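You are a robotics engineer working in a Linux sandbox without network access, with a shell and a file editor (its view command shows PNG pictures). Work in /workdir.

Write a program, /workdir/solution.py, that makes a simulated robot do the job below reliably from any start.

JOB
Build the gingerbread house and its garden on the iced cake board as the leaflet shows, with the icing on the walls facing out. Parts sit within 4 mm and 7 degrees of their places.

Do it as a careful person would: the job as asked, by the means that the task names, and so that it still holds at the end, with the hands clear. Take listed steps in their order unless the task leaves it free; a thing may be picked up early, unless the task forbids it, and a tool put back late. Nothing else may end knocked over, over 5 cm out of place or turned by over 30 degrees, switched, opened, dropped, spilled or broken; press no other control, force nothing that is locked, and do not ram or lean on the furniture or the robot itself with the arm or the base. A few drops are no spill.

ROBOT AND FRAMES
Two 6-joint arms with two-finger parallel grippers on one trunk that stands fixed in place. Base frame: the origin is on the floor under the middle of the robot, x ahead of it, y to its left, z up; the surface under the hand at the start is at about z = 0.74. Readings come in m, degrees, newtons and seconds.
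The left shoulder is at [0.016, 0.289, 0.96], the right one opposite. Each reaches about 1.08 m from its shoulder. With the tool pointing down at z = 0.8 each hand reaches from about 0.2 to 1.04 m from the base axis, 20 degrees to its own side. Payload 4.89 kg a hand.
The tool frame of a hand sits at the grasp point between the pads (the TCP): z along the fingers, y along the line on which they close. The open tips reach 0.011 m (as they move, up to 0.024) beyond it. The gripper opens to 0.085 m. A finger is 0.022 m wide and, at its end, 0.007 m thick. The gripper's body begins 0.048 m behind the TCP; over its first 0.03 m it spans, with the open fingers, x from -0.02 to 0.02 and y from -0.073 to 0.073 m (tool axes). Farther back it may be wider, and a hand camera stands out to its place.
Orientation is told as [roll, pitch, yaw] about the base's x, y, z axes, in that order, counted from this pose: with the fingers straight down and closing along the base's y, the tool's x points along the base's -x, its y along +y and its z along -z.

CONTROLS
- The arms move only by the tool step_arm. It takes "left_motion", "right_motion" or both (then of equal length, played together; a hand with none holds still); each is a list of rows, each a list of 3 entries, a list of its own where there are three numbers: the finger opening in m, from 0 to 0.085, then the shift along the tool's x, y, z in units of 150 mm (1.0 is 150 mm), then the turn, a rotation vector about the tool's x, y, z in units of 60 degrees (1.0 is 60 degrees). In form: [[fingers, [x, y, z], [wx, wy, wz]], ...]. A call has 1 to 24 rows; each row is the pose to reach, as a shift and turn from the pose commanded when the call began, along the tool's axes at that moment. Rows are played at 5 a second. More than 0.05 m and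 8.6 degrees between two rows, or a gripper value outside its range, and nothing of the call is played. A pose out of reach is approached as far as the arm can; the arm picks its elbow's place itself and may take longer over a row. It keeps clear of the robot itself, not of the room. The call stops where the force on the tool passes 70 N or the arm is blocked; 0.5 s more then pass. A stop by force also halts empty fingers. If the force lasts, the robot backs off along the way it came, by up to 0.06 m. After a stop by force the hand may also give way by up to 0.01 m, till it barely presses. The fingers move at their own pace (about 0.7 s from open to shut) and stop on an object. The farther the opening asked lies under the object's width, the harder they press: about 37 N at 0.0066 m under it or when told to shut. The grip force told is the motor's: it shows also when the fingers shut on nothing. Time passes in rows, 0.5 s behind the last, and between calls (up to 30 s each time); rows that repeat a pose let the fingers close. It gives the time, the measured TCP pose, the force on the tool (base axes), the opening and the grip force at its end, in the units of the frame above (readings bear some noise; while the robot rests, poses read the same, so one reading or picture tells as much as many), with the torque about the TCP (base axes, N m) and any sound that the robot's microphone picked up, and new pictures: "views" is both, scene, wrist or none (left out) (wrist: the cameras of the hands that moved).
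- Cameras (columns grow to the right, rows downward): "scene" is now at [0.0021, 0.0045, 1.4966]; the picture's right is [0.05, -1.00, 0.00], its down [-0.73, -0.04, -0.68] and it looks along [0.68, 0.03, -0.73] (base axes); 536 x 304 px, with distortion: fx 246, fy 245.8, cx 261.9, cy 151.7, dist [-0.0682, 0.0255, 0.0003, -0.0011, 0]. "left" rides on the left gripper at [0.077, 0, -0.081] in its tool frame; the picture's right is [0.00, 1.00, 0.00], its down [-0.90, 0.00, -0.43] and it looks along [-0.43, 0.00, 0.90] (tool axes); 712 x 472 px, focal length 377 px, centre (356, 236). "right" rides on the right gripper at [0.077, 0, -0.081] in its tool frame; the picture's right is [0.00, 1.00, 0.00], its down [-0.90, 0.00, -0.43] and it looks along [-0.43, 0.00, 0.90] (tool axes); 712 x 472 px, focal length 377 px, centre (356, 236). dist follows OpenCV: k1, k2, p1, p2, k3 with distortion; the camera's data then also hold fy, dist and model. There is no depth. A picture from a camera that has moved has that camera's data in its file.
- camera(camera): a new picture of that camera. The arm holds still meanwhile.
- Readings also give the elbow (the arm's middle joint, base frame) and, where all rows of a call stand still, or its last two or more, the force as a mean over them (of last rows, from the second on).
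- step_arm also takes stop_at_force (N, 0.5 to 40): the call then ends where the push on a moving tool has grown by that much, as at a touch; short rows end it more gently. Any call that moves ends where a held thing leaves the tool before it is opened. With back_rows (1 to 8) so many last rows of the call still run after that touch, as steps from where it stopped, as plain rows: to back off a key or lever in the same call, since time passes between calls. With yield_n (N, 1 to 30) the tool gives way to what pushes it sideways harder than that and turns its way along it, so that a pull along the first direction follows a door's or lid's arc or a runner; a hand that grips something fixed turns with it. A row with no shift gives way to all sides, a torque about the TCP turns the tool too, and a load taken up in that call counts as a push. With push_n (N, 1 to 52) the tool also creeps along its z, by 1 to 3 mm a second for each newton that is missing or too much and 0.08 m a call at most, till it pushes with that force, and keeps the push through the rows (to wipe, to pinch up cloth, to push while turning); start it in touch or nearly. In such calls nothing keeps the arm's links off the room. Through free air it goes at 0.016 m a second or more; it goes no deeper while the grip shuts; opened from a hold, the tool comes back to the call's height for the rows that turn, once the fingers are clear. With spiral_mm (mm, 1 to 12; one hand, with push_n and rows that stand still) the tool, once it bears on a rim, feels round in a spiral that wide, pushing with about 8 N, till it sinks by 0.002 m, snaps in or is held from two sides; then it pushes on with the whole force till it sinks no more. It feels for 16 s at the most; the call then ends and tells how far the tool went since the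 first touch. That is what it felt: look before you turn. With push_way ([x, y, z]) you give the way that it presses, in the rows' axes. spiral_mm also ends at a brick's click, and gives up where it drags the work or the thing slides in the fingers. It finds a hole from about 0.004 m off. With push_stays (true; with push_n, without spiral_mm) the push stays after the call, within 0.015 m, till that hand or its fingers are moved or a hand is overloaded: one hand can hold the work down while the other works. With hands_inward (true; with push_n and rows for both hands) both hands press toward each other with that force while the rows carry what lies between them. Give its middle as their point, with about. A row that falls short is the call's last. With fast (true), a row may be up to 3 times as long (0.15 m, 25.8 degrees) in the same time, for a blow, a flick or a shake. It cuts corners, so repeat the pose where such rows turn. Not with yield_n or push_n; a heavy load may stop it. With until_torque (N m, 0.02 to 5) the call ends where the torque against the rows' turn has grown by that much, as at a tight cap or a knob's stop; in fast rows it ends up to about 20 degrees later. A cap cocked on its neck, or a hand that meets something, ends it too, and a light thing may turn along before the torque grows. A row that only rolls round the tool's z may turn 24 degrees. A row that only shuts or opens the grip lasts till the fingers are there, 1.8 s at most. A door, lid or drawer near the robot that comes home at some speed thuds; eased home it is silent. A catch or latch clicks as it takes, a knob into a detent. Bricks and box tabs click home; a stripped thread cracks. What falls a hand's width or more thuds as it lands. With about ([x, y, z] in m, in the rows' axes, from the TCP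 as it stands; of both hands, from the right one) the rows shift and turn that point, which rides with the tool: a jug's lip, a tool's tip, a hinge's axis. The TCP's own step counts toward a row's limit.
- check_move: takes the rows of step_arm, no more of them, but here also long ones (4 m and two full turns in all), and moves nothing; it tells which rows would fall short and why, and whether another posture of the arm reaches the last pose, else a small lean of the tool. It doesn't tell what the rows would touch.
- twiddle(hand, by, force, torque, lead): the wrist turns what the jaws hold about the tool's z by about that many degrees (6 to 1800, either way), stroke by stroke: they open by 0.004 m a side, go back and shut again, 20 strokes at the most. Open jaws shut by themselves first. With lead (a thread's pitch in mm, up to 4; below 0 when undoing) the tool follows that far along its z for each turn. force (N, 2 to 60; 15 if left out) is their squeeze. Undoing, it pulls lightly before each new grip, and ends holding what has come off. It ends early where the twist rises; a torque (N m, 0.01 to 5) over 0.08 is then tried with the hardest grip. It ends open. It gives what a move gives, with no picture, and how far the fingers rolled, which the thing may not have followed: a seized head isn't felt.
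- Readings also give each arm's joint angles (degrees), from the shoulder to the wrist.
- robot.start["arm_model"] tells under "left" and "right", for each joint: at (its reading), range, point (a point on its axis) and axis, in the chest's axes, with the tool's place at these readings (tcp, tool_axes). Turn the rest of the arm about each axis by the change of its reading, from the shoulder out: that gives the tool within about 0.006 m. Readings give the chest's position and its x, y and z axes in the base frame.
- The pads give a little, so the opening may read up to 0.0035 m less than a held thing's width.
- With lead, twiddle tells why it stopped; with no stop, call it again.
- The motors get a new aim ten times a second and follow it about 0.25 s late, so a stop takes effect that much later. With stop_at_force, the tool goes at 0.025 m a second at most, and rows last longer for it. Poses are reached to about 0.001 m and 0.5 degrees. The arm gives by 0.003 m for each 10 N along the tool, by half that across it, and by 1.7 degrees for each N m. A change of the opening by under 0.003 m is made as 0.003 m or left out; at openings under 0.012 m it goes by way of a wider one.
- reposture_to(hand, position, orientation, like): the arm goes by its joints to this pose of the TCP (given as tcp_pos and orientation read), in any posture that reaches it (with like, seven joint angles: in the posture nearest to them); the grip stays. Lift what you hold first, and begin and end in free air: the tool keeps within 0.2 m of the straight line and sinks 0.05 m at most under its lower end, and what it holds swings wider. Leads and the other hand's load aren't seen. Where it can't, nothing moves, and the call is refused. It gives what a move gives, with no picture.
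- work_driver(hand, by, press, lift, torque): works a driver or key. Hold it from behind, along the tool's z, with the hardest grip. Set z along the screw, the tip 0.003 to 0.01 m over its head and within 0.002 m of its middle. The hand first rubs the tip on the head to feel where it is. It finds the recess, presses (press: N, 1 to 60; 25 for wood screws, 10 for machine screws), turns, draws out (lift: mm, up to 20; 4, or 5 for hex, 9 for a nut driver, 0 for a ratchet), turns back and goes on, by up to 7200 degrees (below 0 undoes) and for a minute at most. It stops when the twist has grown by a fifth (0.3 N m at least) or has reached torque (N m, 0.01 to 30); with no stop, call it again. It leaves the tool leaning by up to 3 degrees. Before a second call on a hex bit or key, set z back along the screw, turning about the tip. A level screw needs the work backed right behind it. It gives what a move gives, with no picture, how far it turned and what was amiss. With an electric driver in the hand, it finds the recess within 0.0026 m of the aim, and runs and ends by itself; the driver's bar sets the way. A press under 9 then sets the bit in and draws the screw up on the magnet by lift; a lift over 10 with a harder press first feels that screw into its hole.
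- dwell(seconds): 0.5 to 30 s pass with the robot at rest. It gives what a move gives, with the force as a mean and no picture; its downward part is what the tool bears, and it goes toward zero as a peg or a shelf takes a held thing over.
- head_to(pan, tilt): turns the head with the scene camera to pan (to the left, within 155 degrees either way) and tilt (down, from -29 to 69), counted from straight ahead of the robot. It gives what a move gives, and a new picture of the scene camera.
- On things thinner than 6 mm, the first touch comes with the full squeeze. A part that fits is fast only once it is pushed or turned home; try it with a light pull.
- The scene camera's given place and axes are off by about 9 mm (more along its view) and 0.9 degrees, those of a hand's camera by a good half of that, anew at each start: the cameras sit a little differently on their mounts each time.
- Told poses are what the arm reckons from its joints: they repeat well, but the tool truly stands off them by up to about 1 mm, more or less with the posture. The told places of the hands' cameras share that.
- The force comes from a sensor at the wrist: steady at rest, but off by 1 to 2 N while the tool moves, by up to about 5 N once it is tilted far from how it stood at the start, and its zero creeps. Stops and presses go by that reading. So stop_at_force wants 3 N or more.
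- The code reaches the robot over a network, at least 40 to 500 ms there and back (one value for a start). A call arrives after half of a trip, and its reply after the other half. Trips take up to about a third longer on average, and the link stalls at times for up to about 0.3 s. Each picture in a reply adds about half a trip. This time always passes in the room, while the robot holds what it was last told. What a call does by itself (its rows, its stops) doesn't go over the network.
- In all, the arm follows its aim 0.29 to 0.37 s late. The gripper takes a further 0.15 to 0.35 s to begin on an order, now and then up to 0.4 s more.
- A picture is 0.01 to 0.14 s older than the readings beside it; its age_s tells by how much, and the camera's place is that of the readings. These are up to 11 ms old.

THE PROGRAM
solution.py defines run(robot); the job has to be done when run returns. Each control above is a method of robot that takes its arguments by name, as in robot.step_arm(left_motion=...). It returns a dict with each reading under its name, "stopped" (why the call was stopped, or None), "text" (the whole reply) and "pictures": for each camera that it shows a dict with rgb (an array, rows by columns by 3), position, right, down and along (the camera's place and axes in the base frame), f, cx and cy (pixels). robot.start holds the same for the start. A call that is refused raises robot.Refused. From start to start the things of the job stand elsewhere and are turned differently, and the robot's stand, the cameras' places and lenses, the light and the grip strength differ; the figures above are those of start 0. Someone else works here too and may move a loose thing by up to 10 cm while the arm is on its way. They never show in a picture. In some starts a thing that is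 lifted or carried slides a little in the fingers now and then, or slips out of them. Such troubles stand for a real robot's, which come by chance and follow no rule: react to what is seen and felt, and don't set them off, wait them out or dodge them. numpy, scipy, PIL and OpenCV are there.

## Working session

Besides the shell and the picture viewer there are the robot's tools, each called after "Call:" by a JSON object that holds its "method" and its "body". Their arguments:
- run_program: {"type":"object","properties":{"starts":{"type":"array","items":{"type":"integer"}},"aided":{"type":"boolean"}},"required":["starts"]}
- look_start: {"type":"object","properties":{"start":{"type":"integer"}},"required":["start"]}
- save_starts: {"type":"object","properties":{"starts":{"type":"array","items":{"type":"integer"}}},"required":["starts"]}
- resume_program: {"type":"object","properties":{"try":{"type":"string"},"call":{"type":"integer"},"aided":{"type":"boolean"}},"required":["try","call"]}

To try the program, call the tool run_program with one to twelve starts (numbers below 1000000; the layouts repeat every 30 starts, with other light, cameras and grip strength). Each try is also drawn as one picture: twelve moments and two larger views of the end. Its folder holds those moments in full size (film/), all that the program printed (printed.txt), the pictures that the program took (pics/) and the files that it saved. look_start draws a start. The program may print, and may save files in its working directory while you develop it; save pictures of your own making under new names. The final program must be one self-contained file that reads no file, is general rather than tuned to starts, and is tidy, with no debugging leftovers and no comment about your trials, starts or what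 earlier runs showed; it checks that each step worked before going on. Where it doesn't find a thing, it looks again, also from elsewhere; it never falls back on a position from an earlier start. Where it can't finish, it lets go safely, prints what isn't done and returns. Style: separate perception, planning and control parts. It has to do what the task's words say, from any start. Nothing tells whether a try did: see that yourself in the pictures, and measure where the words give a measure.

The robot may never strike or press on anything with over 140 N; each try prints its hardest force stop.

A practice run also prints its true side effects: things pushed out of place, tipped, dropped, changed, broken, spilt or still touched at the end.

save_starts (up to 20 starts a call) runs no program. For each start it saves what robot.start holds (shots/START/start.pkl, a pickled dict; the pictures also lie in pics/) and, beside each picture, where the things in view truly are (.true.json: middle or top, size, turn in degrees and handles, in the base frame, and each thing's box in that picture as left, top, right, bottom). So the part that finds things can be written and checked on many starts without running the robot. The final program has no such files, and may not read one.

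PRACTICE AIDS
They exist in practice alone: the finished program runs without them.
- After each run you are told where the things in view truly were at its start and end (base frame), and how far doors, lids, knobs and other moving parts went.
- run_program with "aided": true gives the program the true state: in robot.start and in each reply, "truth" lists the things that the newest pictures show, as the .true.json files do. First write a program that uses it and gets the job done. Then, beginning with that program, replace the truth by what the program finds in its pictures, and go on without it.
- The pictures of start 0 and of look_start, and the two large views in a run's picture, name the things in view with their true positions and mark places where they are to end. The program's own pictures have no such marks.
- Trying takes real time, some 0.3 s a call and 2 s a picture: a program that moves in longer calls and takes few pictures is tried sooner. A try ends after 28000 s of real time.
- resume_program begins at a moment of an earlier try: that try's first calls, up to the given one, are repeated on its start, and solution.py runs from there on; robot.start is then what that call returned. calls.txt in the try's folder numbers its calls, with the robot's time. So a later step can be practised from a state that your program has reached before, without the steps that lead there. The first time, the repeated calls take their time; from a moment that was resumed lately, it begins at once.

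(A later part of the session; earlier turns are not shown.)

```bash
cd /workdir && cat src/38_world* src/40_planning*
```

```text
class World:
    """What is known of the table: the board, the parts yet to use and those built in."""

    def __init__(self):
        self.kinds = make_kinds()
        self.places = make_places(self.kinds)
        self.board = Body(board_shape(), None)
        self.stock, self.holders, self.built = [], [], {}

    @property
    def table_z(self):
        return self.board.pose[2, 3] - BOARD_HEIGHT * MM

    def site(self):
        return [self.board, *self.built.values()]

    def site_freedom(self, millimetres, degrees):
        """How the board may slide on the table."""
        return Freedom((millimetres, millimetres, 0.05), (0.01, 0.01, degrees),
                       (self.board.pose, self.site()))

    def scene(self):
        return [*self.site(), *self.holders, *self.stock]

    def spares(self, kind):
        return [part for part in self.stock if part.kind is kind]

    def slots(self, kind):
        return [holder.pose for holder in self.holders if holder.shape is kind.holder]

    def supports(self, place):
        return [self.built[support] for support in place.supports]

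    def carries(self, place):
        return any(place in other.supports for other in self.built)

    def vacant(self):
        return [place for place in self.places if place not in self.built]

    def lacking(self, kind):
        """How many parts of a kind have yet to be found."""
        return sum(place.kind is kind for place in self.vacant()) - len(self.spares(kind))

    def seat(self, place):
        """Where a part has to go, given how the parts that carry it really stand."""
        planned = self.board.pose @ place.pose
        if not place.supports or not all(support in self.built for support in place.supports):
            return planned
        cloud, joints, moved = apply(planned, place.kind.shape.cloud), [], []
        for support in place.supports:
            actual = self.built[support].pose
            ideal = nearest_turn(support.kind, self.board.pose @ support.pose, actual)
            near = cKDTree(apply(ideal, support.kind.shape.cloud)).query(cloud)[0] < 4 * MM
            joints.append(cloud[near].mean(0) + 10 * MM * np.array([X, Y, -X, -Y]))
            moved.append(apply(actual @ inverse(ideal), joints[-1]))
        joints, moved = np.vstack(joints), np.vstack(moved)
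        a, b = joints - joints.mean(0), moved - moved.mean(0)
        twist = np.degrees(np.arctan2(np.cross(a, b)[:, 2].sum(), np.sum(a * b)))
        return pose(moved.mean(0)) @ turn(Z, twist) @ pose(-joints.mean(0)) @ planned

    def misfit(self, place, part):
        """How far (mm, degrees) a part is from its place on the board."""
        ideal = nearest_turn(part.kind, self.board.pose @ place.pose, part.pose)
        middle = pose(part.shape.middle)
        distance, angle = gap(ideal @ middle, part.pose @ middle)
        return distance / MM, angle

    def fits(self, place, part):
        distance, angle = self.misfit(place, part)
        return distance < TOLERANCE[0] and angle < TOLERANCE[1]

    def build_in(self, place, part):
        self.stock.remove(part)
        self.built[place] = part

    def take_out(self, place):
        self.stock.append(self.built.pop(place))

    def accept(self, place):
        """Counts a part that already sits in a place as built in. True if the place is filled."""
        for part in self.spares(place.kind):
            if self.fits(place, part):
                self.build_in(place, part)
        return place in self.built


def nearest_turn(kind, target, actual):
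    """Of the poses that are as good as the target for this kind, the nearest to the actual one."""
    if kind.round:
        return pose(target[:3, 3], swing(actual[:3, 2], target[:3, 2]) @ actual[:3, :3])
    return min((target @ turn(Z, angle) for angle in kind.turns), key=lambda t: gap(t, actual)[1])


def board_candidate(views, shape, centre, reach, height):
    """Where the lawn seems to lie, but for a half turn; None if it doesn't show."""
    if not views:
        return None
    carving = Carving(views, centre, reach, 6 * MM)
    found = carving.candidates([Body(shape, pose(Z * height))], range(0, 180, 3), 1)
    return found[0][1] @ pose(Z * height) if found and found[0][0] > 0.3 else None


def board_guesses(views, board):
    """Both ways round, where the views show the board near its known pose."""
    found = board_candidate(views, board.shape, board.pose[:2, 3], 0.3, board.pose[2, 3])
    return [(board.pose if found is None else found) @ turn(Z, angle) for angle in (0, 180)]


def fit_cameras(seen, bodies, scene, freedoms, reaches, millimetres):
    """Fits bodies to the views that each arm has seen, and with them how its camera sits."""
    views = sum(seen.values(), [])
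    mounts = [Freedom(millimetres, millimetres / 8, (arm.mount.pose, [arm.mount]),
                      *((view.pose, [view]) for view in own)) for arm, own in seen.items()]
    postures = [own_freedom(view, 0.4, 0.06) for view in views]
    fit(views, bodies, scene, freedoms + mounts + postures, reaches)


def keep_best(attempt, starts, things, least):
    """Leaves things as the best attempt put them; if none scored the least, as they were."""
    def restore(frames):
        for thing, frame in zip(things, frames):
            thing.pose = frame

    results = [(least, [thing.pose for thing in things])]
    for start in starts:
        restore(results[0][1])
        results.append((attempt(start), [thing.pose for thing in things]))
    score, frames = max(results, key=lambda result: result[0])
    restore(frames)
    return score > least


def between_pads(hold, grip):
    """A part's pose in the tool frame, once the pads have squared it up and centred it."""
    pad = shift(z=tip_reach(grip.width) - 10)
    error = inverse(pad) @ hold @ grip.frame @ pad
    error = pose(error[:3, 3] * (1, 0, 1), spin(turn_vector(error[:3, :3]) * Y))
    return pad @ error @ inverse(grip.frame @ pad)


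def hold_freedom(tool, width, part, scale):
    """How a held part can slide and turn between the pads."""
    pad, roll = tool @ shift(z=tip_reach(width) - 10), 4 if width > 16.5 else 0.5
    return Freedom(scale * np.array([3, 0.6, 3]), scale * np.array([0.8, 3, roll]), (pad, [part]))


def find_in_hand(views, arm, scene):
    """Fits a held part, which may have slid in the fingers; gives how well it then matches."""
    part, known = arm.load, arm.load.pose

    def fitted(slide, pitch, scale, reaches, bonus=0.0):
        part.pose, freedom = known, hold_freedom(arm.pose, arm.width, part, scale)
        freedom.advance(np.array([0, 0, slide * MM, 0, np.radians(pitch), 0]) / freedom.spread)
        fit(views, [part], scene, [freedom], reaches)
        return agreement(views, [part], scene) * coverage(views, part, scene) + bonus, part.pose

    results = [fitted(0, 0, 0.25, (4, 2), bonus=0.06)]
    for slide, pitch in ((0, 0), (5, 0), (-5, 0), (10, 0), (3, 9), (3, -9), (8, 18), (8, -18)):
        results.append(fitted(slide, pitch, 1, (10, 6, 4, 2)))
        if max(score for score, _ in results) > 0.65:
            break
    score, part.pose = max(results, key=lambda result: result[0])
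    return score
# ======================================================================================
# Planning
# ======================================================================================

ROLL_LIMIT = 166        # degrees that the wrist may roll either way
AMPLE = 40              # clearances are counted in millimetres, and only up to this
HEADROOM = 125          # over the table, where it isn't known what stands on it
HOVER = 12              # a carried part first stops so far short of meeting anything


class Kinematics:
    """The reach and the bulk of one arm, elbow up."""

    def __init__(self, model, chest):
        points = apply(chest, np.array(model["point"]))
        axes = np.array(model["axis"]) @ chest[:3, :3].T
        wrist = points[5] + axes[5] * ((points[6] - points[5]) @ axes[5])
        self.base = points[0]
        joints = np.array([points[1], points[3], points[4], wrist]) - self.base
        self.offsets = joints @ axes[1]
        in_plane = joints - np.outer(self.offsets, axes[1])
        self.upper, self.fore, self.wrist = np.linalg.norm(np.diff(in_plane, axis=0), axis=1)
        self.hand = np.linalg.norm(apply(chest, np.array(model["tcp"])) - wrist)

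    def posture(self, position, direction):
        """The wrist's middle, the normal of the arm's plane, and the wrist's forward axis."""
        wrist = position - self.hand * direction - self.base
        aside = np.arcsin(np.clip(self.offsets[3] / np.hypot(*wrist[:2]), -1, 1))
        normal = bearing(np.degrees(np.arctan2(wrist[1], wrist[0]) - aside) + 90)
        return wrist, normal, unit(np.cross(direction, normal))

    def roll(self, frame):
        forward = self.posture(frame[:3, 3], frame[:3, 2])[2]
        return np.degrees(np.arctan2(-forward @ frame[:3, 1], -forward @ frame[:3, 0]))

    def tool(self, position, direction, roll):
        """The tool's pose for a place, a direction of the fingers and a roll of the wrist."""
        forward = self.posture(position, direction)[2]
        axes = np.array([-forward, np.cross(forward, direction), direction]).T
        return pose(position, axes) @ turn(Z, -roll)

    def forearm_end(self, frame):
        wrist, normal, forward = self.posture(frame[:3, 3], frame[:3, 2])
        return wrist - self.wrist * forward - self.offsets[3] * normal, normal

    def slack(self, frame):
        """How many millimetres farther the arm could stretch with its elbow still bent."""
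        return (self.upper + self.fore - np.linalg.norm(self.forearm_end(frame)[0])) / MM - 6

    def reaches(self, frame):
        end, normal = self.forearm_end(frame)
        return (self.slack(frame) > 0 and np.linalg.norm(end) > 0.16
                and abs(frame[:3, 2] @ normal) < 0.93 and abs(self.roll(frame)) < ROLL_LIMIT + 6)

    def spheres(self, frame):
        """Centres and radii of spheres that fill the arm."""
        end, normal = self.forearm_end(frame)
        span = np.linalg.norm(end)
        along = (span ** 2 + self.upper ** 2 - self.fore ** 2) / (2 * span)
        out = np.sqrt(max(0, self.upper ** 2 - along ** 2))
        elbow = along * unit(end) + out * np.cross(unit(end), normal)
        inner, outer, _, last = np.outer(self.offsets, normal)
        wrist = frame[:3, 3] - self.hand * frame[:3, 2] - self.base
        links = [(inner, elbow + inner, 0.075, 6), (elbow + outer, end + outer, 0.055, 9),
                 (end + outer, end + last, 0.06, 4), (end + last, wrist, 0.06, 3),
                 (wrist, wrist + 0.07 * frame[:3, 2], 0.05, 3)]
        centres = np.vstack([np.linspace(a, b, count) for a, b, _, count in links]) + self.base
        return centres, np.concatenate([[radius] * count for *_, radius, count in links])


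def box_distance(points, opening):
    """The distance (mm) of each point, given in the tool frame, from the hand."""
    low, high = hand_boxes(opening)
    x, y, z = np.ascontiguousarray(points.T / MM, np.float32)
    squares = sum((values - np.clip(values, low[:, k, None], high[:, k, None])) ** 2
                  for k, values in enumerate((x, np.abs(y), z)))
    return np.sqrt(squares.min(0))


@dataclass
class Stance:
    """An arm at a pose, as something to keep clear of."""
    kinematics: Kinematics
    frame: np.ndarray
    opening: float

    def spheres(self):
        centres, radii = self.kinematics.spheres(self.frame)
        hand = apply(self.frame, hand_shape(self.opening).cloud)
        return np.vstack([centres, hand]), np.r_[radii, np.zeros(len(hand))]


class Room:
    """The free space for one arm: over the table, round the things on it, and not behind them."""

    def __init__(self, world, kinematics, stances=(), without=(), extra=()):
        self.kinematics, self.table_z = kinematics, world.table_z
        bodies = [body for body in [*world.scene(), *extra] if body not in without]
        points = np.vstack([body.cloud() for body in bodies])
        self.points = points[points[:, 2] > world.table_z + TRAY_HEIGHT * MM]
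        self.tree = cKDTree(self.points)
        spheres = [stance.spheres() for stance in stances] + [(np.zeros((1, 3)), [0])]
        self.centres, self.radii = (np.concatenate(column) for column in zip(*spheres))
        outline = np.vstack([body.cloud()[::7] for body in [world.board, *world.holders]])
        self.lanes = np.arange(-1, 1, 0.02)
        sideways = np.maximum(0, np.abs(self.lanes[:, None] - outline[:, 1]) - 0.08)
        self.back = np.max(outline[:, 0] - np.minimum(sideways, 0.04), axis=1) + 0.055
        self.back += np.maximum(0, np.abs(self.lanes - world.board.pose[1, 3]) - 0.33) * 2

    def before_back(self, points):
        """How far (m) points are from the leaflet's space, which leans back behind the kit."""
        height = points[:, 2] - self.table_z
        ahead = np.interp(points[:, 1], self.lanes, self.back) + 0.3 * height - points[:, 0]
        return np.maximum(ahead, height - 0.3)

    def clearance(self, frame, opening, load=None, headroom=TRAY_HEIGHT):
        """The least room (mm) round an arm at a pose; load is a cloud in the tool frame."""
        floor = self.table_z + headroom * MM
        local = apply(inverse(frame), self.points)
        local = local[(local[:, 2] < 0.065) & (np.abs(local[:, 1]) < 0.115)
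                      & (np.abs(local[:, 0] - 0.02) < 0.12)]
        centres, radii = self.kinematics.spheres(frame)
        corners = apply(frame, hand_shape(opening).corners)
        to_other = cdist(centres, self.centres) - self.radii
        beside = box_distance(apply(inverse(frame), self.centres), opening) * MM - self.radii
        gaps = [box_distance(local, opening) * MM, corners[:, 2] - floor,
                self.before_back(corners) + 0.01, self.before_back(centres) - radii + 0.01,
                self.tree.query(centres, distance_upper_bound=0.13)[0] - radii - 0.01,
                (centres[:, 2] - radii)[3:] - floor - 0.01,
                to_other.min(1) - radii - 0.02, beside - 0.02]
        if load is not None:
            load = apply(frame, load)
            to_other = cdist(load[::6], self.centres) - self.radii
            gaps += [self.tree.query(load, distance_upper_bound=AMPLE * MM)[0],
                     load[:, 2] - floor, self.before_back(load) + 0.01, to_other - 0.01]
        return min(np.min(values, initial=AMPLE * MM) for values in gaps) / MM


def sweep(kinematics, start, end, step):
    """Poses along a straight line; the wrist rolls the way that stays within its limits."""
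    rolls = kinematics.roll(start), kinematics.roll(end)

    def at(share):
        place, direction = (start[:3, k] + share * (end[:3, k] - start[:3, k]) for k in (3, 2))
        return kinematics.tool(place, unit(direction), rolls[0] + share * (rolls[1] - rolls[0]))

    probes = [at(share) for share in np.linspace(0, 1, 9)]
    distance, angle = np.max([gap(a, b) for a, b in zip(probes, probes[1:])], axis=0) * 8
    count = int(max(distance / (step * MM), angle / (step * 0.17))) + 1
    return [at((k + 1) / count) for k in range(count)]


def route(room, start, goal, openings, load, headroom):
    """The corners of the lowest free way up from start, across and down to goal; or None."""
    kinematics = room.kinematics
    ends = [(frame[:2, 3], min(3, 0.7 * room.clearance(frame, opening, load) - 1))
            for frame, opening in zip((start, goal), openings)]

    def free(a, b):
        frames = sweep(kinematics, a, b, 22)
        opening = openings[1] if b is goal else max(openings)
        floor = TRAY_HEIGHT if a is start else headroom
        for frame in frames[1::2] + frames[::2]:
            wanted = min(18, *(least + 250 * np.linalg.norm(frame[:2, 3] - place)
                               for place, least in ends))
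            if (not kinematics.reaches(frame)
                    or room.clearance(frame, opening, load, floor) < wanted):
                return False
        return True

    def above(frame, height):
        frame = pose(Z * max(0, height - frame[2, 3])) @ frame
        inward = unit((kinematics.base - frame[:3, 3]) * (1, 1, 0))
        return pose(inward * 1.3 * MM * max(0, 4 - kinematics.slack(frame))) @ frame

    lowest = min(start[2, 3], goal[2, 3])
    highest = max(start[2, 3], goal[2, 3], room.table_z + headroom * MM + 0.2)
    for inward in (0, 0.1, 0.2):
        for height in np.arange(lowest, highest + 0.13, 0.025):
            up, over = above(start, height), above(goal, height)
            across = sweep(kinematics, up, over, 22)
            middle = [pose(-inward * X) @ across[len(across) // 2]] * (inward > 0)
            corners = [start, up, *middle, over, goal]
            legs = [(a, b) for a, b in zip(corners, corners[1:]) if np.any(a != b)]
            if all(free(a, b) for a, b in legs):
                return [b for _, b in legs]
    return None


def load_cloud(shape, hold):
    """A held shape as a thin cloud in the tool frame."""
    return apply(hold, np.vstack([shape.corners, shape.cloud[thinned(shape.cloud, 7 * MM)]]))


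def stand_off(part_shape, grip):
    """How far (mm) a hand backs off from a grip for its tips to be well clear of the part."""
    points = apply(inverse(grip.frame), part_shape.cloud) / MM
    return tip_reach(grip.width) - points[np.abs(points[:, 0]) < 25, 2].min() + 18


def wide(grip):
    """The opening with which the fingers come to a grip and leave it."""
    return min(FULLY_OPEN, grip.width + 14)


@dataclass
class Plan:
    arm: object
    part: Part
    origin: np.ndarray  # the part's pose before it is picked up
    grip: Grip
    place: Place
    turn: float         # which of the equal poses at the place the part is to take
    cost: float
    watched: bool = False


def pose_cost(room, frames, opening):
    """What speaks against an arm's taking these poses; infinite if it can't."""
    kinematics = room.kinematics
    if not all(kinematics.reaches(f) and abs(kinematics.roll(f)) < ROLL_LIMIT for f in frames):
        return np.inf
    clearance = min(room.clearance(frame, opening) for frame in frames)
    slack = min(kinematics.slack(frame) for frame in frames)
    if clearance < 0.5 or slack < 6:
        return np.inf
    return 8 / clearance + 25 / slack + (kinematics.roll(frames[0]) / 150) ** 4


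def choose_plan(world, arms, place, failures):
    """The arm, part and grip that suit both the picking up and the putting in; or None."""
    best, seat, kind = None, world.seat(place), place.kind
    for arm, part in itertools.product(arms, world.spares(kind)):
        room, roll = Room(world, arm.kinematics, without=[part]), arm.kinematics.roll
        detour = (6 * np.linalg.norm((part.middle() - arm.kinematics.base) * (0.3, 1, 0))
                  + 6 * np.linalg.norm(part.middle() - seat[:3, 3]))
        for grip in sorted(kind.grips, key=lambda grip: grip.cost):
            fixed = detour + grip.cost + 4 * failures.count((arm, grip))
            bound = (best.cost if best else np.inf) - fixed
            if bound <= 0:
                continue
            back, pick = shift(z=-stand_off(kind.shape, grip)), part.pose @ grip.frame
            picking = pose_cost(room, [pick, pick @ back, shift(z=40) @ pick], wide(grip))
            for angle in kind.turns if picking < bound else ():
                put, hover = (seat @ shift(z=height) @ turn(Z, angle) @ grip.frame
                              for height in (0, kind.entry + HOVER))
                cost = picking + abs(roll(pick) - roll(put)) / 200
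                if cost < bound:
                    cost += pose_cost(room, [put, put @ back, hover], wide(grip))
                if cost < bound:
                    best, bound = Plan(arm, part, part.pose, grip, place, angle, cost + fixed), cost
    return best


def looking_at(target, azimuth, elevation, distance):
    """The pose of a hand camera that looks along a bearing and down at a target."""
    cosine, sine, _ = bearing(elevation)
    along, right = cosine * bearing(azimuth) - sine * Z, bearing(azimuth + 90)
    return pose(target - distance * along, np.array([right, np.cross(along, right), along]).T)


def insight(camera, part, scene, freedom):
    """What a camera's view of a part would tell about the unknowns of a freedom."""
    outline = Outline(camera, part, [*scene, part])
    rows = freedom.columns(outline, *outline.gradients())
    return (rows.T * outline.weight) @ rows / 16


def doubt(part, freedom, information):
    """The mean square (mm) by which a part's corners would then still be in doubt."""
    arms = apply(inverse(freedom.groups[0][0]), part.corners())
    rows = np.vstack([np.hstack([np.tile(axis, (len(arms), 1)), np.cross(arms, axis)])
                      for axis in (X, Y, Z)]) * freedom.spread / MM
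    return np.sum(rows.T * np.linalg.solve(np.eye(6) + information, rows.T)) / len(arms)


def viewpoints(room, arm, scene, plan, part_poses):
    """Tool poses, the best first, from which an arm can watch the other one put a part in."""
    stages = []
    for frame in part_poses:
        part, tool = Body(plan.part.kind.shape, frame), frame @ plan.grip.frame
        hand = Body(hand_shape(round(plan.grip.width)), tool)
        freedom = hold_freedom(tool, plan.grip.width, part, 1)
        camera = Camera(plan.arm.lens, tool @ plan.arm.mount.pose, [hand])
        stages.append((part, hand, freedom, 0.3 * insight(camera, part, scene, freedom)))
    target = np.mean([part.middle() for part, *_ in stages], axis=0)

    def worth(frame):
        if not (room.kinematics.reaches(frame) and room.clearance(frame, FULLY_OPEN) > 20):
            return 0
        eye, own_hand = frame @ arm.mount.pose, Body(hand_shape(FULLY_OPEN), frame)
        left = sum(doubt(part, freedom, known
                         + insight(Camera(arm.lens, eye, [hand, own_hand]), part, scene, freedom))
                   for part, hand, freedom, known in stages)
        aim, way = unit(target - eye[:3, 3]) @ eye[:3, 2], gap(frame, arm.pose)[0]
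        return max(0, aim) ** 4 / np.sqrt(left) / (1 + 0.6 * way + 0.1 * (way > 0))

    options = [(worth(arm.pose), arm.pose)]
    for azimuth, elevation in itertools.product(range(-140, 141, 20), (22, 34, 48)):
        for distance in (0.22, 0.26, 0.31, 0.38):
            eye = looking_at(target, azimuth, elevation, distance)
            frame = eye @ inverse(arm.mount.pose)
            if arm.outward * (eye[1, 3] - target[1]) > -0.2:
                options.append((worth(frame), frame))
                if options[-1][0]:
                    break
    return [frame for score, frame in sorted(options, key=lambda option: -option[0]) if score]
```

```bash
cd /workdir && cat src/50_control*
```

```text
# ======================================================================================
# Control
# ======================================================================================

class Trouble(Exception):
    """A step didn't work out."""


def steps(start, goal, speed):
    """The rows of a straight move at so many millimetres a second."""
    distance, angle = gap(start, goal)
    count = int(max(5 * distance / MM / speed, angle / 3)) + 1
    twist = turn_vector(start[:3, :3].T @ goal[:3, :3])
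    return [pose(start[:3, 3] + share * (goal - start)[:3, 3], start[:3, :3] @ spin(share * twist))
            for share in np.arange(1, count + 1) / count]


class Arm:
    """One arm with its gripper and camera."""

    def __init__(self, robot, side):
        start = robot.start
        self.robot, self.side = robot, side
        self.outward = 1 if side == "left" else -1
        chest = pose(start["chest position"], np.array(start["chest axes"]).T)
        self.kinematics = Kinematics(start["arm_model"][side], chest)
        self.offset = np.eye(4)     # from the told pose to the one that the camera bears out
        self.load = self.hold = None    # the part in the fingers, and its pose in the tool frame
        self.read(start)
        self.opening = min(FULLY_OPEN, round(self.width))
        self.lens = self.picture or robot.camera(camera=side)["pictures"][side]
        self.mount = Body(None, inverse(self.pose) @ camera_pose(self.lens))
        self.neutral = neutral_colour(self.lens)

    def read(self, reply):
        angles = Rotation.from_euler("xyz", reply[self.side + "_orientation"], degrees=True)
        self.told = pose(reply[self.side + "_tcp_pos"], angles.as_matrix() * (-1, 1, -1))
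        self.width = reply[self.side + "_opening"] / MM
        self.squeeze = reply[self.side + "_gripper_force"]
        self.picture = (reply.get("pictures") or {}).get(self.side)
        if self.load:
            self.load.pose = self.pose @ self.hold

    @property
    def pose(self):
        return self.told @ self.offset

    def stance(self):
        return Stance(self.kinematics, self.pose, round(self.width))

    def hand(self):
        return Body(hand_shape(round(self.width)), self.pose)

    def send(self, origin, frames, **options):
        """Plays one call's worth of poses; gives why it was stopped, if it was."""
        moves = [inverse(origin) @ frame for frame in frames]
        rows = [[self.opening * MM, (move[:3, 3] / 0.15).tolist(),
                 (np.degrees(turn_vector(move[:3, :3])) / 60).tolist()] for move in moves]
        try:
            reply = self.robot.step_arm(**{self.side + "_motion": rows}, **options)
        except self.robot.Refused as refusal:
            raise Trouble(f"a move of the {self.side} arm was refused ({refusal})") from refusal
        self.read(reply)
        return reply["stopped"] or ""

    def play(self, frames, guard=None, look=False):
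        """Moves through poses, one a row. True unless a touch of guard newtons ended it."""
        frames = list(frames) + list(frames[-1:]) * (2 if look else 1)
        origin, options = self.pose, {"stop_at_force": guard} if guard else {}
        while frames:
            batch, frames = frames[:21], frames[21:]
            if look and not frames:
                options["views"] = "wrist"
            stopped = self.send(origin, batch, **options)
            slipped = "left the tool" in stopped
            if slipped and self.load:
                raise Trouble(f"the {self.forget_load().kind.name} slipped out of the fingers")
            if slipped or stopped and guard:
                self.picture = None
                return False
            distance, angle = gap(self.pose, batch[-1])
            if stopped or distance > 8 * MM or angle > 3:
                raise Trouble(f"the {self.side} arm didn't get through ({stopped})")
            origin = batch[-1]
        return True

    def follow(self, corners, opening=None, look=False):
        """Travels through free air."""
        self.opening = opening or self.opening
        frames = []
        for a, b in zip([self.pose, *corners], corners):
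            frames += frames[-1:] + sweep(self.kinematics, a, b, 36 if self.load else 47)
        self.play(frames or [self.pose], look=look)

    def glide(self, goal, speed, guard=None, look=False):
        """A short straight move at so many millimetres a second."""
        return self.play(steps(self.pose, goal, speed), guard, look)

    def settle(self, goal, speed, guard):
        """Glides to a pose and takes up what the arm falls short of it."""
        for _ in range(3):
            if not self.glide(goal, speed, guard):
                return False
            distance, angle = gap(self.pose, goal)
            if distance < 0.5 * MM and angle < 0.4:
                break
        return True

    def lift(self, way, height):
        """Draws a load so many millimetres along a direction, gently at first."""
        rises = 1.5, 4, 8, *range(13, height + 6, 7)
        self.play([shift(*way * rise) @ self.pose for rise in rises])

    def lower(self, near, home, look=False):
        """Sets a load down: slowly to a pose near its seat, then creeping on till it touches."""
        self.play(steps(self.pose, near, 12) + steps(near, home, 5), 3.5, look)

    def fingers(self, opening):
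        self.opening = opening
        return self.play([self.pose])

    def pinch(self, grip):
        """Shuts just enough, as the parts are brittle. True if the part is then held.

        The fingers close from near by, which is gentler. So light a squeeze differs from
        one closing to the next, so they open and close again till it is firm enough.
        """
        ask = grip.width - min(0.9, 0.1 * grip.width)
        for attempt in range(8):
            self.fingers(ask + 7.3 + 0.37 * attempt)
            if self.fingers(ask) and self.squeeze > grip.force * (1 - 0.07 * attempt):
                return abs(self.width - grip.width) < 2.5
            if self.width < ask - 0.15 and self.squeeze < 0.4:
                break
        return False

    def take(self, part, grip):
        """Comes in along the fingers and grips a part."""
        start, goal = self.pose, part.pose @ grip.frame
        if not (self.glide(goal @ shift(z=-4), 25, 5) and self.settle(goal, 15, 5)
                and self.pinch(grip)):
            self.fingers(wide(grip))
            self.glide(start, 40)
            raise Trouble(f"the fingers got no hold of the {part.kind.name}")
        self.load, self.hold = part, between_pads(inverse(self.pose) @ part.pose, grip)
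        if part.kind.give:
            part.shape = part.kind.shape.squashed(self.hold[1, :3], part.kind.give)

    def forget_load(self):
        part, self.load = self.load, None
        part.shape = part.kind.shape
        return part

    def let_go(self, grip, look=False):
        """Opens and backs off along the fingers."""
        part = self.forget_load()
        self.fingers(wide(grip) - 4)
        self.glide(self.pose @ shift(z=-stand_off(part.shape, grip)), 50, look=look)


class Crew:
    """Both arms, kept clear of each other and of the things on the table."""

    def __init__(self, robot, world):
        self.robot, self.world = robot, world
        self.arms = [Arm(robot, "left"), Arm(robot, "right")]

    def other(self, arm):
        return self.arms[arm is self.arms[0]]

    def room(self, arm, stances=(), extra=()):
        stances = [self.other(arm).stance(), *stances]
        return Room(self.world, arm.kinematics, stances, [arm.load], extra)

    def try_travel(self, arm, goals, opening=None, look=False, headroom=TRAY_HEIGHT):
        """Takes an arm to the first of the goals to which there is a free way."""
        room = self.room(arm)
        load = load_cloud(arm.load.shape, arm.hold) if arm.load else None
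        openings = round(arm.width), round(opening or arm.width)
        for goal in goals:
            if arm.kinematics.reaches(goal) and room.clearance(goal, openings[1], load) > 0:
                corners = route(room, arm.pose, goal, openings, load, headroom)
                if corners is not None:
                    arm.offset = np.eye(4)
                    arm.follow(corners, opening, look)
                    return True
        return False

    def travel(self, arm, goal, opening=None, look=False):
        """Takes an arm to a goal; if need be, the other one makes way."""
        if not self.try_travel(arm, [goal], opening, look):
            self.park(self.other(arm))
            if not self.try_travel(arm, [goal], opening, look):
                raise Trouble(f"the {arm.side} arm has no free way")

    def park(self, arm):
        """Takes an arm up and to its own side, clear of the board."""
        goals, roll = [], np.clip(arm.kinematics.roll(arm.pose), -90, 90)
        for back, out, up in itertools.product((0.12, 0.2), (0.4, 0.3), (0.26, 0.33)):
            place = self.world.board.pose[:3, 3] + (-back, arm.outward * out, up)
            goals.append(arm.kinematics.tool(np.maximum(place, (0.42, -1, 0)), -Z, roll))
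        return self.try_travel(arm, goals, headroom=HEADROOM)

    def park_both(self):
        for arm in [arm for arm in self.arms if not self.park(arm)]:
            self.park(arm)

    def view(self, arm):
        picture = arm.picture or self.robot.camera(camera=arm.side)["pictures"][arm.side]
        arm.picture = None
        return View(picture, arm.pose @ arm.mount.pose, arm.neutral, [a.hand() for a in self.arms])

    def look_around(self, arm, target, distance, angles):
        """Views of a point from about these (azimuth, elevation), as far as they can be had.

        The azimuths are those of the left arm; the right one mirrors them.
        """
        views, room = [], self.room(arm)
        for azimuth, elevation in angles:
            eyes = [looking_at(target, azimuth * arm.outward * share, elevation + steeper, reach)
                    for share, steeper, reach in itertools.product(
                        (1, 0.7, 0.4), (0, -12, 12, -24), (distance, distance + 0.05))]
            goals = [eye @ inverse(arm.mount.pose) for eye in eyes]
            goals = [goal for goal in goals
                     if room.clearance(goal, FULLY_OPEN, headroom=HEADROOM) > 12]
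            if self.try_travel(arm, goals, FULLY_OPEN, True, HEADROOM):
                views.append(self.view(arm))
        return views

    def head_views(self):
        """Views from the head: first as the robot stands, then others with the arms aside."""
        picture = self.robot.start["pictures"]["scene"]
        for pan, tilt in ((0, 48), (0, 55), (30, 50), (-30, 50), (0, 65), (0, 48)):
            yield View(picture, camera_pose(picture), neutral_colour(picture),
                       [arm.hand() for arm in self.arms])
            for arm in self.arms:
                aside = np.array([0.5, 0.45 * arm.outward, TABLE_Z + 0.35])
                arm.follow([arm.kinematics.tool(aside, -Z, 0)])
            picture = self.robot.head_to(pan=pan, tilt=tilt)["pictures"]["scene"]
```

```bash
cd /workdir && cat src/60_job*; cat dev/mk.sh dev/debug.py dev/margins.py
```

```text
# ======================================================================================
# The job
# ======================================================================================

class BoardMoved(Trouble):
    """The board doesn't show where it should."""


class Surveyor:
    """Takes the cameras to where they are needed, and keeps the world up to date."""

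    ROUND_BOARD = (25, 46), (-35, 75), (-60, 42), (-115, 50)
    ROUND_TRAY = (-65, 55), (-15, 72), (10, 48), (55, 55)
    BESIDE_BOARD = (0, 0.33, 0), (-0.1, 0.38, 20), (0.08, 0.28, -20), (-0.15, 0.1, 10)

    def __init__(self, world, crew):
        self.world, self.crew = world, crew

    def survey(self):
        """Calibrates the hands' cameras, and finds the board and the parts."""
        world, seen = self.world, self.find_board()
        for ahead, out, twist in self.BESIDE_BOARD:
            carvings = self.look_beside_board(ahead, out, twist)
            for arm, carving in zip(self.crew.arms, carvings):
                seen[arm] = seen[arm][:len(self.ROUND_BOARD)] + carving.views
            self.take_stock(carvings)
            if not any(world.lacking(kind) for kind in world.kinds.values()):
                break
        freedoms = [level_freedom(part.middle(), [part], (2, 2, 0.5), 2) for part in world.stock]
        freedoms.append(own_freedom(world.board, (1, 1, 0.3), (0.02, 0.02, 0.3)))
        fit_cameras(seen, [world.board, *world.stock], world.scene(), freedoms, (3, 2), 1.5)

    def find_board(self):
        """Finds the board roughly from the head, then exactly; gives each hand's views of it."""
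        board = self.world.board
        for view, distance in zip(self.crew.head_views(), itertools.cycle((0.3, 0.36))):
            board.pose = board_candidate([view], board.shape, (0.65, 0), 0.6,
                                         TABLE_Z + BOARD_HEIGHT * MM)
            seen = {}
            if board.pose is not None and all(self.calibrate(arm, seen, distance)
                                              for arm in self.crew.arms):
                return seen
        raise Trouble("the cake board can't be made out")

    def calibrate(self, arm, seen, distance):
        """Looks at the board from several sides to learn its place and the camera's."""
        board = self.world.board
        self.crew.park(self.crew.other(arm))
        views = self.crew.look_around(arm, board.pose[:3, 3], distance, self.ROUND_BOARD)
        starts, spread = [board.pose], ((1, 1, 0.3), (0.01, 0.01, 0.3))
        if not seen:
            starts, spread = board_guesses(views, board), ((15, 15, 0.6), (0.01, 0.01, 4))

        def attempt(start):
            board.pose = start
            for reaches in ((24, 24, 14, 8), (14, 8, 4, 2)):
                freedoms = [own_freedom(board, *spread)]
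                fit_cameras({arm: views}, [board], [board], freedoms, reaches, 6)
            return agreement(views, [board], [board])

        seen[arm] = views
        return len(views) > 2 and keep_best(attempt, starts, [board, arm.mount, *views], 0.72)

    def follow_board(self, arm):
        """Finds the board again, with all that stands on it."""
        world, site = self.world, self.world.site()
        self.crew.park_both()
        views = self.crew.look_around(arm, world.board.pose[:3, 3], 0.38, self.ROUND_BOARD)

        def attempt(start):
            motion = start @ inverse(world.board.pose)
            for body in site:
                body.pose = motion @ body.pose
            for reaches in ((24, 14, 8), (8, 4, 2)):
                fit(views, site, world.scene(), [world.site_freedom(15, 4)], reaches)
            return agreement(views, site, world.scene())

        starts = [world.board.pose, *board_guesses(views, world.board)]
        if not keep_best(attempt, starts, site, 0.6):
            raise Trouble("the cake board can't be made out")

    def look_over(self, arm, spot, twist):
        centre = np.array([*spot[:2], self.world.table_z + 0.03])
        angles = [(azimuth + twist, elevation) for azimuth, elevation in self.ROUND_TRAY]
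        return Carving(self.crew.look_around(arm, centre, 0.36, angles), centre, 0.26)

    def look_beside_board(self, ahead, out, twist):
        self.crew.park_both()
        middle = self.world.board.pose[:2, 3]
        return [self.look_over(arm, middle + (ahead, arm.outward * out), twist)
                for arm in self.crew.arms]

    def take_stock(self, carvings, hints=()):
        """Adds to the stock the lacking parts that the carvings show; hints are likely parts."""
        world, carvings = self.world, [carving for carving in carvings if carving.views]
        for rack in RACKS:
            slots = [(world.kinds[name], x, y) for name, x, y in rack]
            if not world.slots(slots[0][0]):
                parts, holders = find_rack(carvings, slots, world.table_z)
                world.stock += distinct(parts, world.stock)
                world.holders += holders
        for kind in world.kinds.values():
            if world.lacking(kind) > 0:
                likely = world.slots(kind) + [hint.pose for hint in hints if hint.kind is kind]
                world.stock += find_parts(carvings, kind, world.lacking(kind), world.scene(),
                                          world.table_z, likely)

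    def look_for(self, kind, poses, twist):
        """Searches for a lacking part: round these poses, then all about the board."""
        hints, carvings = [Part(kind.shape, frame, kind) for frame in poses], []
        for spot in [hint.middle() for hint in hints]:
            if self.world.lacking(kind) > 0 and not (carvings and carvings[0].covers(spot, 0.12)):
                self.crew.park_both()
                carvings = [self.look_over(self.crew.arms[int(spot[1] < 0)], spot, twist)]
                self.take_stock(carvings, hints)
        for ahead, out, own_twist in self.BESIDE_BOARD:
            if self.world.lacking(kind) > 0:
                self.take_stock(self.look_beside_board(ahead, out, own_twist + twist), hints)

    def pin_down(self, arm, part):
        """Looks at a part from close by; gives by how many millimetres it was off."""
        view, scene, before = self.crew.view(arm), self.world.scene(), part.corners()
        freedom = level_freedom(part.middle(), [part], (2, 2, 0.4), (0.5, 0.5, 2))
        fit([view], [part], scene, [freedom], (8, 4, 3, 2))
        if agreement([view], [part], scene) * coverage([view], part, scene) < 0.3:
            raise Trouble(f"the {part.kind.name} isn't where it was")
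        return np.linalg.norm(part.corners() - before, axis=1).max() / MM

    def measure(self, arms, loose=(), play=0.5):
        """Looks with these hands and brings the site, the hands and their loads up to date."""
        world, seen = self.world, {arm: self.crew.view(arm) for arm in arms}
        views, scene, site = list(seen.values()), world.scene(), world.site()
        carriers = [arm for arm in arms if arm.load]
        freedoms = [world.site_freedom(1, 0.4)]
        freedoms += [Freedom(0.7, 0.12, (view.pose, [view] + [arm.load] * (arm in carriers)))
                     for arm, view in seen.items()]
        fit(views, site, scene, freedoms, (6, 3))
        if agreement(views, site, scene) < 0.5:
            raise BoardMoved("the cake board isn't where it was")
        for arm in carriers:
            if find_in_hand(views, arm, scene) < 0.2:
                raise Trouble(f"the {arm.load.kind.name} doesn't sit in the fingers as it should")
            freedoms.append(hold_freedom(arm.pose, arm.width, arm.load, 0.25))
        freedoms += [level_freedom(part.middle(), [part], play, 1.5 * play) for part in loose]
        fit(views, site + [arm.load for arm in carriers], scene, freedoms,
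            (6, 3, 2) if play > 1 else (3, 2))
        for arm, view in seen.items():
            arm.offset = inverse(arm.told) @ view.pose @ inverse(arm.mount.pose)
            if arm.load:
                arm.hold = inverse(arm.pose) @ arm.load.pose
        return views

    def inspect(self):
        """Looks the work over from all round, and takes back what doesn't sit in its place."""
        world, views = self.world, []
        for arm in self.crew.arms:
            self.crew.park_both()
            views += self.crew.look_around(arm, world.board.pose[:3, 3] + 0.05 * Z, 0.31,
                                           self.ROUND_BOARD)
        freedoms = [world.site_freedom(1, 0.4), *(own_freedom(view, 0.7, 0.12) for view in views)]
        fit(views, world.site(), world.scene(), freedoms, (6, 3))
        if agreement(views, world.site(), world.scene()) < 0.5:
            self.follow_board(self.crew.arms[0])
            return
        freedoms += [level_freedom(part.middle(), [part], 1, 1.5) for part in world.built.values()]
        fit(views, world.site(), world.scene(), freedoms, (4, 2))
        for place, part in list(world.built.items()):
            if coverage(views, part, world.scene()) < 0.5:
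                del world.built[place]
            elif not world.fits(place, part) and not world.carries(place):
                world.take_out(place)


class Builder:
    """Puts the parts in their places, one after the other."""

    def __init__(self, robot):
        self.world = World()
        self.crew = Crew(robot, self.world)
        self.surveyor = Surveyor(self.world, self.crew)

    def post_watcher(self, plan):
        """Brings the other hand to where its camera will see the part go in."""
        arm, watcher, kind = plan.arm, self.crew.other(plan.arm), plan.part.kind
        seat = self.world.seat(plan.place) @ turn(Z, plan.turn)
        ghost = Body(kind.shape, seat @ shift(z=kind.entry + HOVER))
        put, hover = seat @ plan.grip.frame, ghost.pose @ plan.grip.frame
        away = put @ shift(z=-stand_off(kind.shape, plan.grip))
        stances = [Stance(arm.kinematics, frame, wide(plan.grip))
                   for frame in (put, away, shift(z=30) @ hover)]
        goals = viewpoints(self.crew.room(watcher, stances, [ghost]), watcher, self.world.scene(),
                           plan, [ghost.pose, seat])
        return self.crew.try_travel(watcher, goals[:4], FULLY_OPEN)

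    def fetch(self, plan):
        """Lines the hand up over the part, grips it and lifts it."""
        arm, part, grip = plan.arm, plan.part, plan.grip
        over = grip.frame @ shift(z=-stand_off(part.shape, grip))
        self.crew.travel(arm, part.pose @ over, wide(grip))
        plan.watched = self.post_watcher(plan)
        if not plan.watched:
            self.crew.park(self.crew.other(arm))
        for _ in range(4):
            if self.surveyor.pin_down(arm, part) < 2:
                break
            arm.glide(part.pose @ over, 25, 5, look=True)
        plan.origin = part.pose
        arm.take(part, grip)
        seated = self.world.misfit(plan.place, part)[0] < 20
        way, height = (part.pose[:3, 2], part.kind.entry + HOVER) if seated else (Z, 40)
        arm.lift(way, height)

    def carry(self, plan):
        """Takes the part to over its place, following the board if that has been moved."""
        arm, watcher = plan.arm, self.crew.other(plan.arm)
        hover = turn(Z, plan.turn) @ shift(z=plan.part.kind.entry + HOVER)
        for _ in range(3):
            try:
                if plan.watched:
                    self.surveyor.measure([watcher])
                goal = self.world.seat(plan.place) @ hover @ inverse(arm.hold)
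                self.crew.travel(arm, goal, look=True)
                plan.watched = plan.watched or self.post_watcher(plan)
                self.surveyor.measure(self.crew.arms, self.world.supports(plan.place))
                return
            except BoardMoved:
                self.surveyor.follow_board(watcher)
                plan.watched = self.post_watcher(plan)
        raise Trouble("the cake board doesn't stay in view")

    def put_in(self, plan):
        """Lines the part up and lowers it till it sits; if it catches, tries a little aside."""
        arm, part, kind = plan.arm, plan.part, plan.part.kind

        def measure():
            self.surveyor.measure(self.crew.arms, self.world.supports(plan.place))

        def seat():
            return nearest_turn(kind, self.world.seat(plan.place), part.pose)

        def tool(height, aside=(0, 0)):
            return seat() @ shift(*aside, height) @ inverse(arm.hold)

        def short_of_seat():
            corners = kind.shape.corners * (not kind.round)
            return (apply(inverse(seat()) @ part.pose, corners) - corners)[:, 2].max() / MM

        for aside in ((0, 0), (0, 0), (1, 0), (-1, 0), (0, 1), (0, -1)):
            if gap(arm.pose, tool(kind.entry + HOVER))[1] > 3:
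                arm.glide(tool(kind.entry + HOVER), 25, 4, look=True)
                measure()
            if arm.settle(tool(kind.entry + 3, aside), 20, 4):
                arm.lower(tool(2, aside), tool(-0.3, aside), look=True)
            measure()
            if short_of_seat() < 1.6:
                return
            arm.glide(tool(kind.entry + 6), 20, look=True)
            measure()
        raise Trouble(f"the {kind.name} doesn't go into its place")

    def release(self, plan):
        """Lets go of the part and sees that it stays in its place."""
        world, part = self.world, plan.part
        plan.arm.let_go(plan.grip, look=True)
        world.build_in(plan.place, part)
        views = self.surveyor.measure(self.crew.arms, [part], play=2)
        if not world.fits(plan.place, part) or coverage(views, part, world.scene()) < 0.5:
            world.take_out(plan.place)
            raise Trouble(f"the {part.kind.name} doesn't seem to sit in its place")

    def put_back(self, plan):
        """Sets a held part down where it came from or, if there is no way, where it is."""
        arm, home = plan.arm, plan.origin @ inverse(plan.arm.hold)
        self.crew.park(self.crew.other(arm))
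        if self.crew.try_travel(arm, [shift(z=height) @ home for height in (40, 80)]):
            arm.settle(shift(z=25) @ home, 20, 4)
        else:
            home = pose(Z * (self.world.table_z - arm.load.corners()[:, 2].min())) @ arm.pose
        arm.lower(shift(z=2) @ home, home)
        arm.let_go(plan.grip)

    def recover(self, plan, twist):
        """Frees the hand, and finds out where the part is now."""
        if plan.arm.load:
            self.put_back(plan)
        if plan.part in self.world.stock:
            self.crew.park_both()
            self.world.stock.remove(plan.part)
            poses = [plan.part.pose, plan.origin, self.world.seat(plan.place)]
            self.surveyor.look_for(plan.part.kind, poses, twist)

    def fill(self, place):
        """Gets a part into a place, starting afresh if a step goes wrong."""
        world, plan, failures = self.world, None, []
        for twist in (0, 0, 15, -15, 8, -8):
            try:
                if plan:
                    self.recover(plan, twist)
                elif not world.spares(place.kind):
                    self.surveyor.look_for(place.kind, [world.seat(place)], twist)
                if world.accept(place):
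                    return
                plan = choose_plan(world, self.crew.arms, place, failures)
                if not plan:
                    return
                failures.append((plan.arm, plan.grip))
                for step in (self.fetch, self.carry, self.put_in, self.release):
                    step(plan)
                return
            except Trouble as trouble:
                print(f"Trouble: {trouble}.")
        if plan and plan.arm.load:
            self.put_back(plan)

    def build(self):
        """Works through the leaflet, then sees to what an inspection finds amiss."""
        self.surveyor.survey()
        for _ in range(2):
            for place in self.world.vacant():
                if all(support in self.world.built for support in place.supports):
                    self.fill(place)
            self.surveyor.inspect()
            if not self.world.vacant():
                break

    def stand_clear(self):
        for arm in self.crew.arms:
            if arm.load:
                down = pose(Z * (self.world.table_z - arm.load.corners()[:, 2].min())) @ arm.pose
                arm.forget_load()
                arm.lower(down, down)
                arm.fingers(min(FULLY_OPEN, round(arm.width) + 10))
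        self.crew.park_both()

    def report(self):
        world = self.world
        for place in world.places:
            if place not in world.built:
                print(f"Not done: the place of a {place.kind.name} isn't filled.")
            elif not world.fits(place, world.built[place]):
                distance, angle = world.misfit(place, world.built[place])
                print(f"Not done: a {place.kind.name} is {distance:.1f} mm and {angle:.0f}° off.")
        print(f"{len(world.built)} of {len(world.places)} parts are built in.")


def run(robot):
    builder = Builder(robot)
    for stage in (builder.build, builder.stand_clear):
        try:
            stage()
        except Trouble as trouble:
            print(f"Giving up: {trouble}.")
    builder.report()
cd /workdir
python - "$@" <<'P'
import glob,sys
s='\n\n\n'.join(open(f).read().strip('\n') for f in sorted(glob.glob('src/*.py')))+'\n'
for a in sys.argv[1:]: s+=open(a).read()
open('solution.py','w').write(s); compile(s,'s','exec'); print(len(s.splitlines()),'lines')
P


# ---- practice-only logging ----
import pickle as _pk, time as _tm
np.set_printoptions(precision=1, suppress=True, linewidth=200)
def _six(T): return np.r_[T[:3, 3] * 1000, np.degrees(turn_vector(T[:3, :3]))]
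class _Rec:
    def __init__(s, r):
        s.r = r; s.start = r.start; s.Refused = r.Refused; s.n = 0; s.t = 0
        s.f = None; s.log = []; s.put('start', {}, r.start)
    def put(s, name, kw, o):
        s.log.append((s.n, name, {k: (v[-1], len(v)) if k.endswith('motion') else v for k, v in kw.items()}, {**{k: v for k, v in o.items() if k not in ('text',)}, 'pictures': {c: {k: v for k, v in p.items() if k != 'rgb'} for c, p in (o.get('pictures') or {}).items()}}))
    def __getattr__(s, name):
        def call(**kw):
            o = getattr(s.r, name)(**kw); s.n += 1; s.t = o.get('time_s', s.t); s.put(name, kw, o)
            for c, p in (o.get('pictures') or {}).items(): p['tag'] = f'{s.n:03d}_{c}'
            if o.get('stopped') or o.get('heard'): _log('   !', (o.get('stopped') or '')[:90], o.get('heard'), o.get('left_force'), o.get('right_force'))
            return o
        return call
_R = None; _SN = []
def _log(*a): print(f'[{_R.n} {_R.t:.0f}s c{_tm.process_time():.0f}]', *a, flush=True)
def _after(cls, name, f):
    old = getattr(cls, name)
    def new(s, *a, **k):
        r = old(s, *a, **k); f(s, r, *a, **k); return r
    setattr(cls, name, new)
def _snap(b, label, views):
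    w = b.world; b = _B.crew
    ent = (label, [(v.tag, v.pose, v.neutral, [(next(o for o in range(86) if hand_boxes(o)[0][0, 1] * MM >= h.shape.solids[0].vertices[:, 1].min() - 1e-6), h.pose) for h in v.hands]) for v in views], w.board.pose,
           [(p.kind.name, p.pose, 'built') for p in w.built.values()] + [(p.kind.name, p.pose, 'held' if any(a.load is p for a in b.arms) else 'stock') for p in w.stock],
           [(next(k.name for k in w.kinds.values() if k.holder is h.shape), h.pose) for h in w.holders])
    _SN.append(ent)
def _v(s, r, picture, frame, neutral, *a, **k): s.tag = picture.get('tag'); s.neutral = neutral
_after(View, '__init__', _v)
def _cal(b, r, arm, seen, d): _log('calib', arm.side, _six(inverse(pose([.077, 0, -.081], np.array([[0, 1, 0], [-.9026, 0, -.4305], [-.4305, 0, .9026]]).T)) @ arm.mount.pose), 'board', _six(b.world.board.pose), round(agreement(seen[arm], [b.world.board], [b.world.board]), 2)); _snap(b, 'calib', seen[arm])
_after(Surveyor, 'calibrate', _cal)
def _se(b, r, cs, *a, **k):
    for c in cs:
        views = c.views; centre = c.grid.mean((0, 1))[:2]
        sc = b.world.scene(); _log('search', len(views), ' '.join(f'{p.kind.name[:6]}:{merit(views, p, sc):.2f}' for p in b.world.stock if np.abs(p.middle()[:2] - centre).max() < .26)); _snap(b, 'search', views)
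_after(Surveyor, 'take_stock', _se)
def _su(b, r):
    for p in b.world.stock: print('   ', p.kind.name, p.middle() * 1000, _six(p.pose)[3:])
_after(Surveyor, 'survey', _su)
_cp = choose_plan
def choose_plan(world, arms, place, parts, *a, **k):
    global _PL
    p = _PL = _cp(world, arms, place, parts, *a, **k)
    if p: _log('PLAN', world.places.index(place), place.kind.name, p.arm.side, 'lean', round(np.degrees(np.arccos(np.clip(-p.grip.frame[2, 2], -1, 1)))), 'at', p.grip.frame[:3, 3] * 1000, 'rolls', round(p.arm.kinematics.roll(p.part.pose @ p.grip.frame)), round(p.arm.kinematics.roll(world.seat(place) @ turn(Z, p.turn) @ p.grip.frame)), 'cost', round(p.cost, 1))
    return p
_after(Arm, 'fingers', lambda s, r, o: o < s.width + .5 and o < 33 and s.squeeze + (o < 13) > .9 and _log('   fingers', round(o, 2), round(s.width, 1), s.squeeze))
def _vw(b, r, arm): b.lastview = r
_after(Crew, 'view', _vw)
_pi = Arm.pinch
def _pinch(s, grip):
    if _PL and not _B.crew.other(s).load:
        sc = _B.world.scene(); v = [_B.crew.lastview]; _snap(_B, 'pick ' + _PL.part.kind.name, v)
        _log('   pick agr', round(agreement(v, [_PL.part], sc), 2), 'cov', round(coverage(v, _PL.part, sc), 2), 'err', _six(inverse(_PL.part.pose @ grip.frame) @ s.pose))
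    return _pi(s, grip)
Arm.pinch = _pinch
def _me(b, views, arms, *a, **k):
    w = b.world; sc = w.scene(); p = _PL.part if _PL else None; _snap(b, 'measure ' + (p.kind.name if p else ''), views)
    if p not in sc or len(arms) < 2: return
    _log('   rel', _six(inverse(nearest_turn(p.kind, w.seat(_PL.place), p.pose)) @ p.pose), 'slid', _six(_PL.arm.hold @ _PL.grip.frame) if _PL.arm.load else np.array(w.misfit(_PL.place, p)),
         'agr', *[f'{agreement([v], [p], sc):.2f}' for v in views], 'cov', f'{coverage(views, p, sc):.2f}', 'board', *[f'{agreement([v], [w.board], sc):.2f}' for v in views], 'off', *[f'{np.linalg.norm(a.offset[:3, 3]) * 1000:.1f}' for a in arms])
_after(Surveyor, 'measure', _me)
_LV = []
def _la(b, r, *a): _LV.append(r); del _LV[:-2]
_after(Crew, 'look_around', _la)
def _in(b, r):
    w = b.world; v = sum(_LV, []); _snap(b, 'inspect', v); sc = w.scene()
    _log('inspect', len(v), ' '.join('%s:%.1f/%.1f/%.2f' % (p.kind.name[:6], *w.misfit(pl, p), coverage(v, p, sc)) for pl, p in w.built.items()))
_after(Surveyor, 'inspect', _in)
_after(Surveyor, 'follow_board', lambda b, r, arm: (_snap(b, 'follow', _LV[-1]), print('Followed board', _six(b.world.board.pose))))
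def _bi(b, r, *a):
    global _B; _B = b
_after(Builder, '__init__', _bi)
_run = run; _PL = None
def run(robot):
    global _R
    _R = _Rec(robot)
    try: _run(_R)
    except BaseException:
        if (type(robot).__name__ == 'Mock'): raise
        import traceback; print(traceback.format_exc()); _NOTES.append(traceback.format_exc()[-300:])
    _log('END built', len(_B.world.built))
    if not (type(robot).__name__ == 'Mock'):
        import zlib, base64
        z = base64.b85encode(zlib.compress(_pk.dumps((_R.log, _SN)), 9)).decode()
        for i in range(0, len(z), 4000): _print('@@' + z[i:i + 4000])
        _print((' ' * 500 + '\n') * 8 + '\n'.join(_NOTES[-14:]), flush=True)
_NOTES = []; _print = print
def print(*a, **k):
    s = ' '.join(map(str, a)); _print(s, **k)
    if s[:1] not in '[ ' or 'END' in s or 'crash' in s: _NOTES.append(s[:150])
    if s.startswith('Trouble') and type(_R.r).__name__ != 'Mock':
        for c in ('left', 'right', 'scene'): _R.camera(camera=c)
"""scores of every snapshot, re-judged with the current source"""
import sys; _b=sys.argv[1:]; sys.argv=sys.argv[:1]; __name__='x'
exec(open('/workdir/dev/tr.py').read())
from collections import defaultdict
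D=defaultdict(list); only=os.environ.get('ONLY','')
for r in runs(_b):
    log,SN,get=load(r); ns=0
    for e in SN:
        lab=e[0]
        if not e[1]: continue
        if lab=='search' and ns<2:
            ns+=1; views,board,ps,hs=rebuild(e,get); left='left' in views[0].tag
            if '133' in r: ps=[p for p in ps if p.kind.name!='fence']+[Part(K['fence'].shape,h.pose,K['fence']) for h in hs if h.shape is K['fence'].holder]
            for p in ps:
                if (p.middle()[1]>board.pose[1,3])==left and only in p.kind.name: D['search',p.kind.name].append((merit(views,p,[board]+ps+hs),r[-3:]))
        elif lab.startswith('pick') and only in lab:
            views,board,ps,hs=rebuild(e,get); sc=[board]+ps+hs; v=views[0]; tool=min((h.pose for h in v.hands),key=lambda T:gap(T,v.pose)[0])
            p=min((p for p in ps if p.kind.name==lab[5:]),key=lambda p:np.linalg.norm(apply(inverse(tool),p.middle())[:2]))
            D['pick',p.kind.name].append((agreement(views,[p],sc)*coverage(views,p,sc),r[-3:]+':'+v.tag[:3]))
        elif lab.startswith('measure') and only in lab and len(e[1])==2:
            views,board,ps,hs=rebuild(e,get); sc=[board]+ps+hs; tag=r[-3:]+':'+max(v.tag[:3] for v in views)
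            held=[p for p in ps if p.state=='held']; built=[p for p in ps if p.state=='built']
            D['site',''].append((agreement(views,[board]+built,sc),tag))
            if held: D['held',held[0].kind.name].append((agreement(views,held,sc)*coverage(views,held[0],sc),tag))
            else: D['left',built[-1].kind.name].append((coverage(views,built[-1],sc),tag))
        elif lab=='inspect':
            views,board,ps,hs=rebuild(e,get); sc=[board]+ps+hs
            for p in ps:
                if p.state=='built' and only in p.kind.name: D['inspect',p.kind.name].append((coverage(views,p,sc),r[-3:]))
for k in sorted(D): v=sorted(D[k]); print(f'{k[0]:8}{k[1]:16}',len(v),f'med {v[len(v)//2][0]:.2f} low',' '.join(f'{a:.2f}({b})' for a,b in v[:3]))
```

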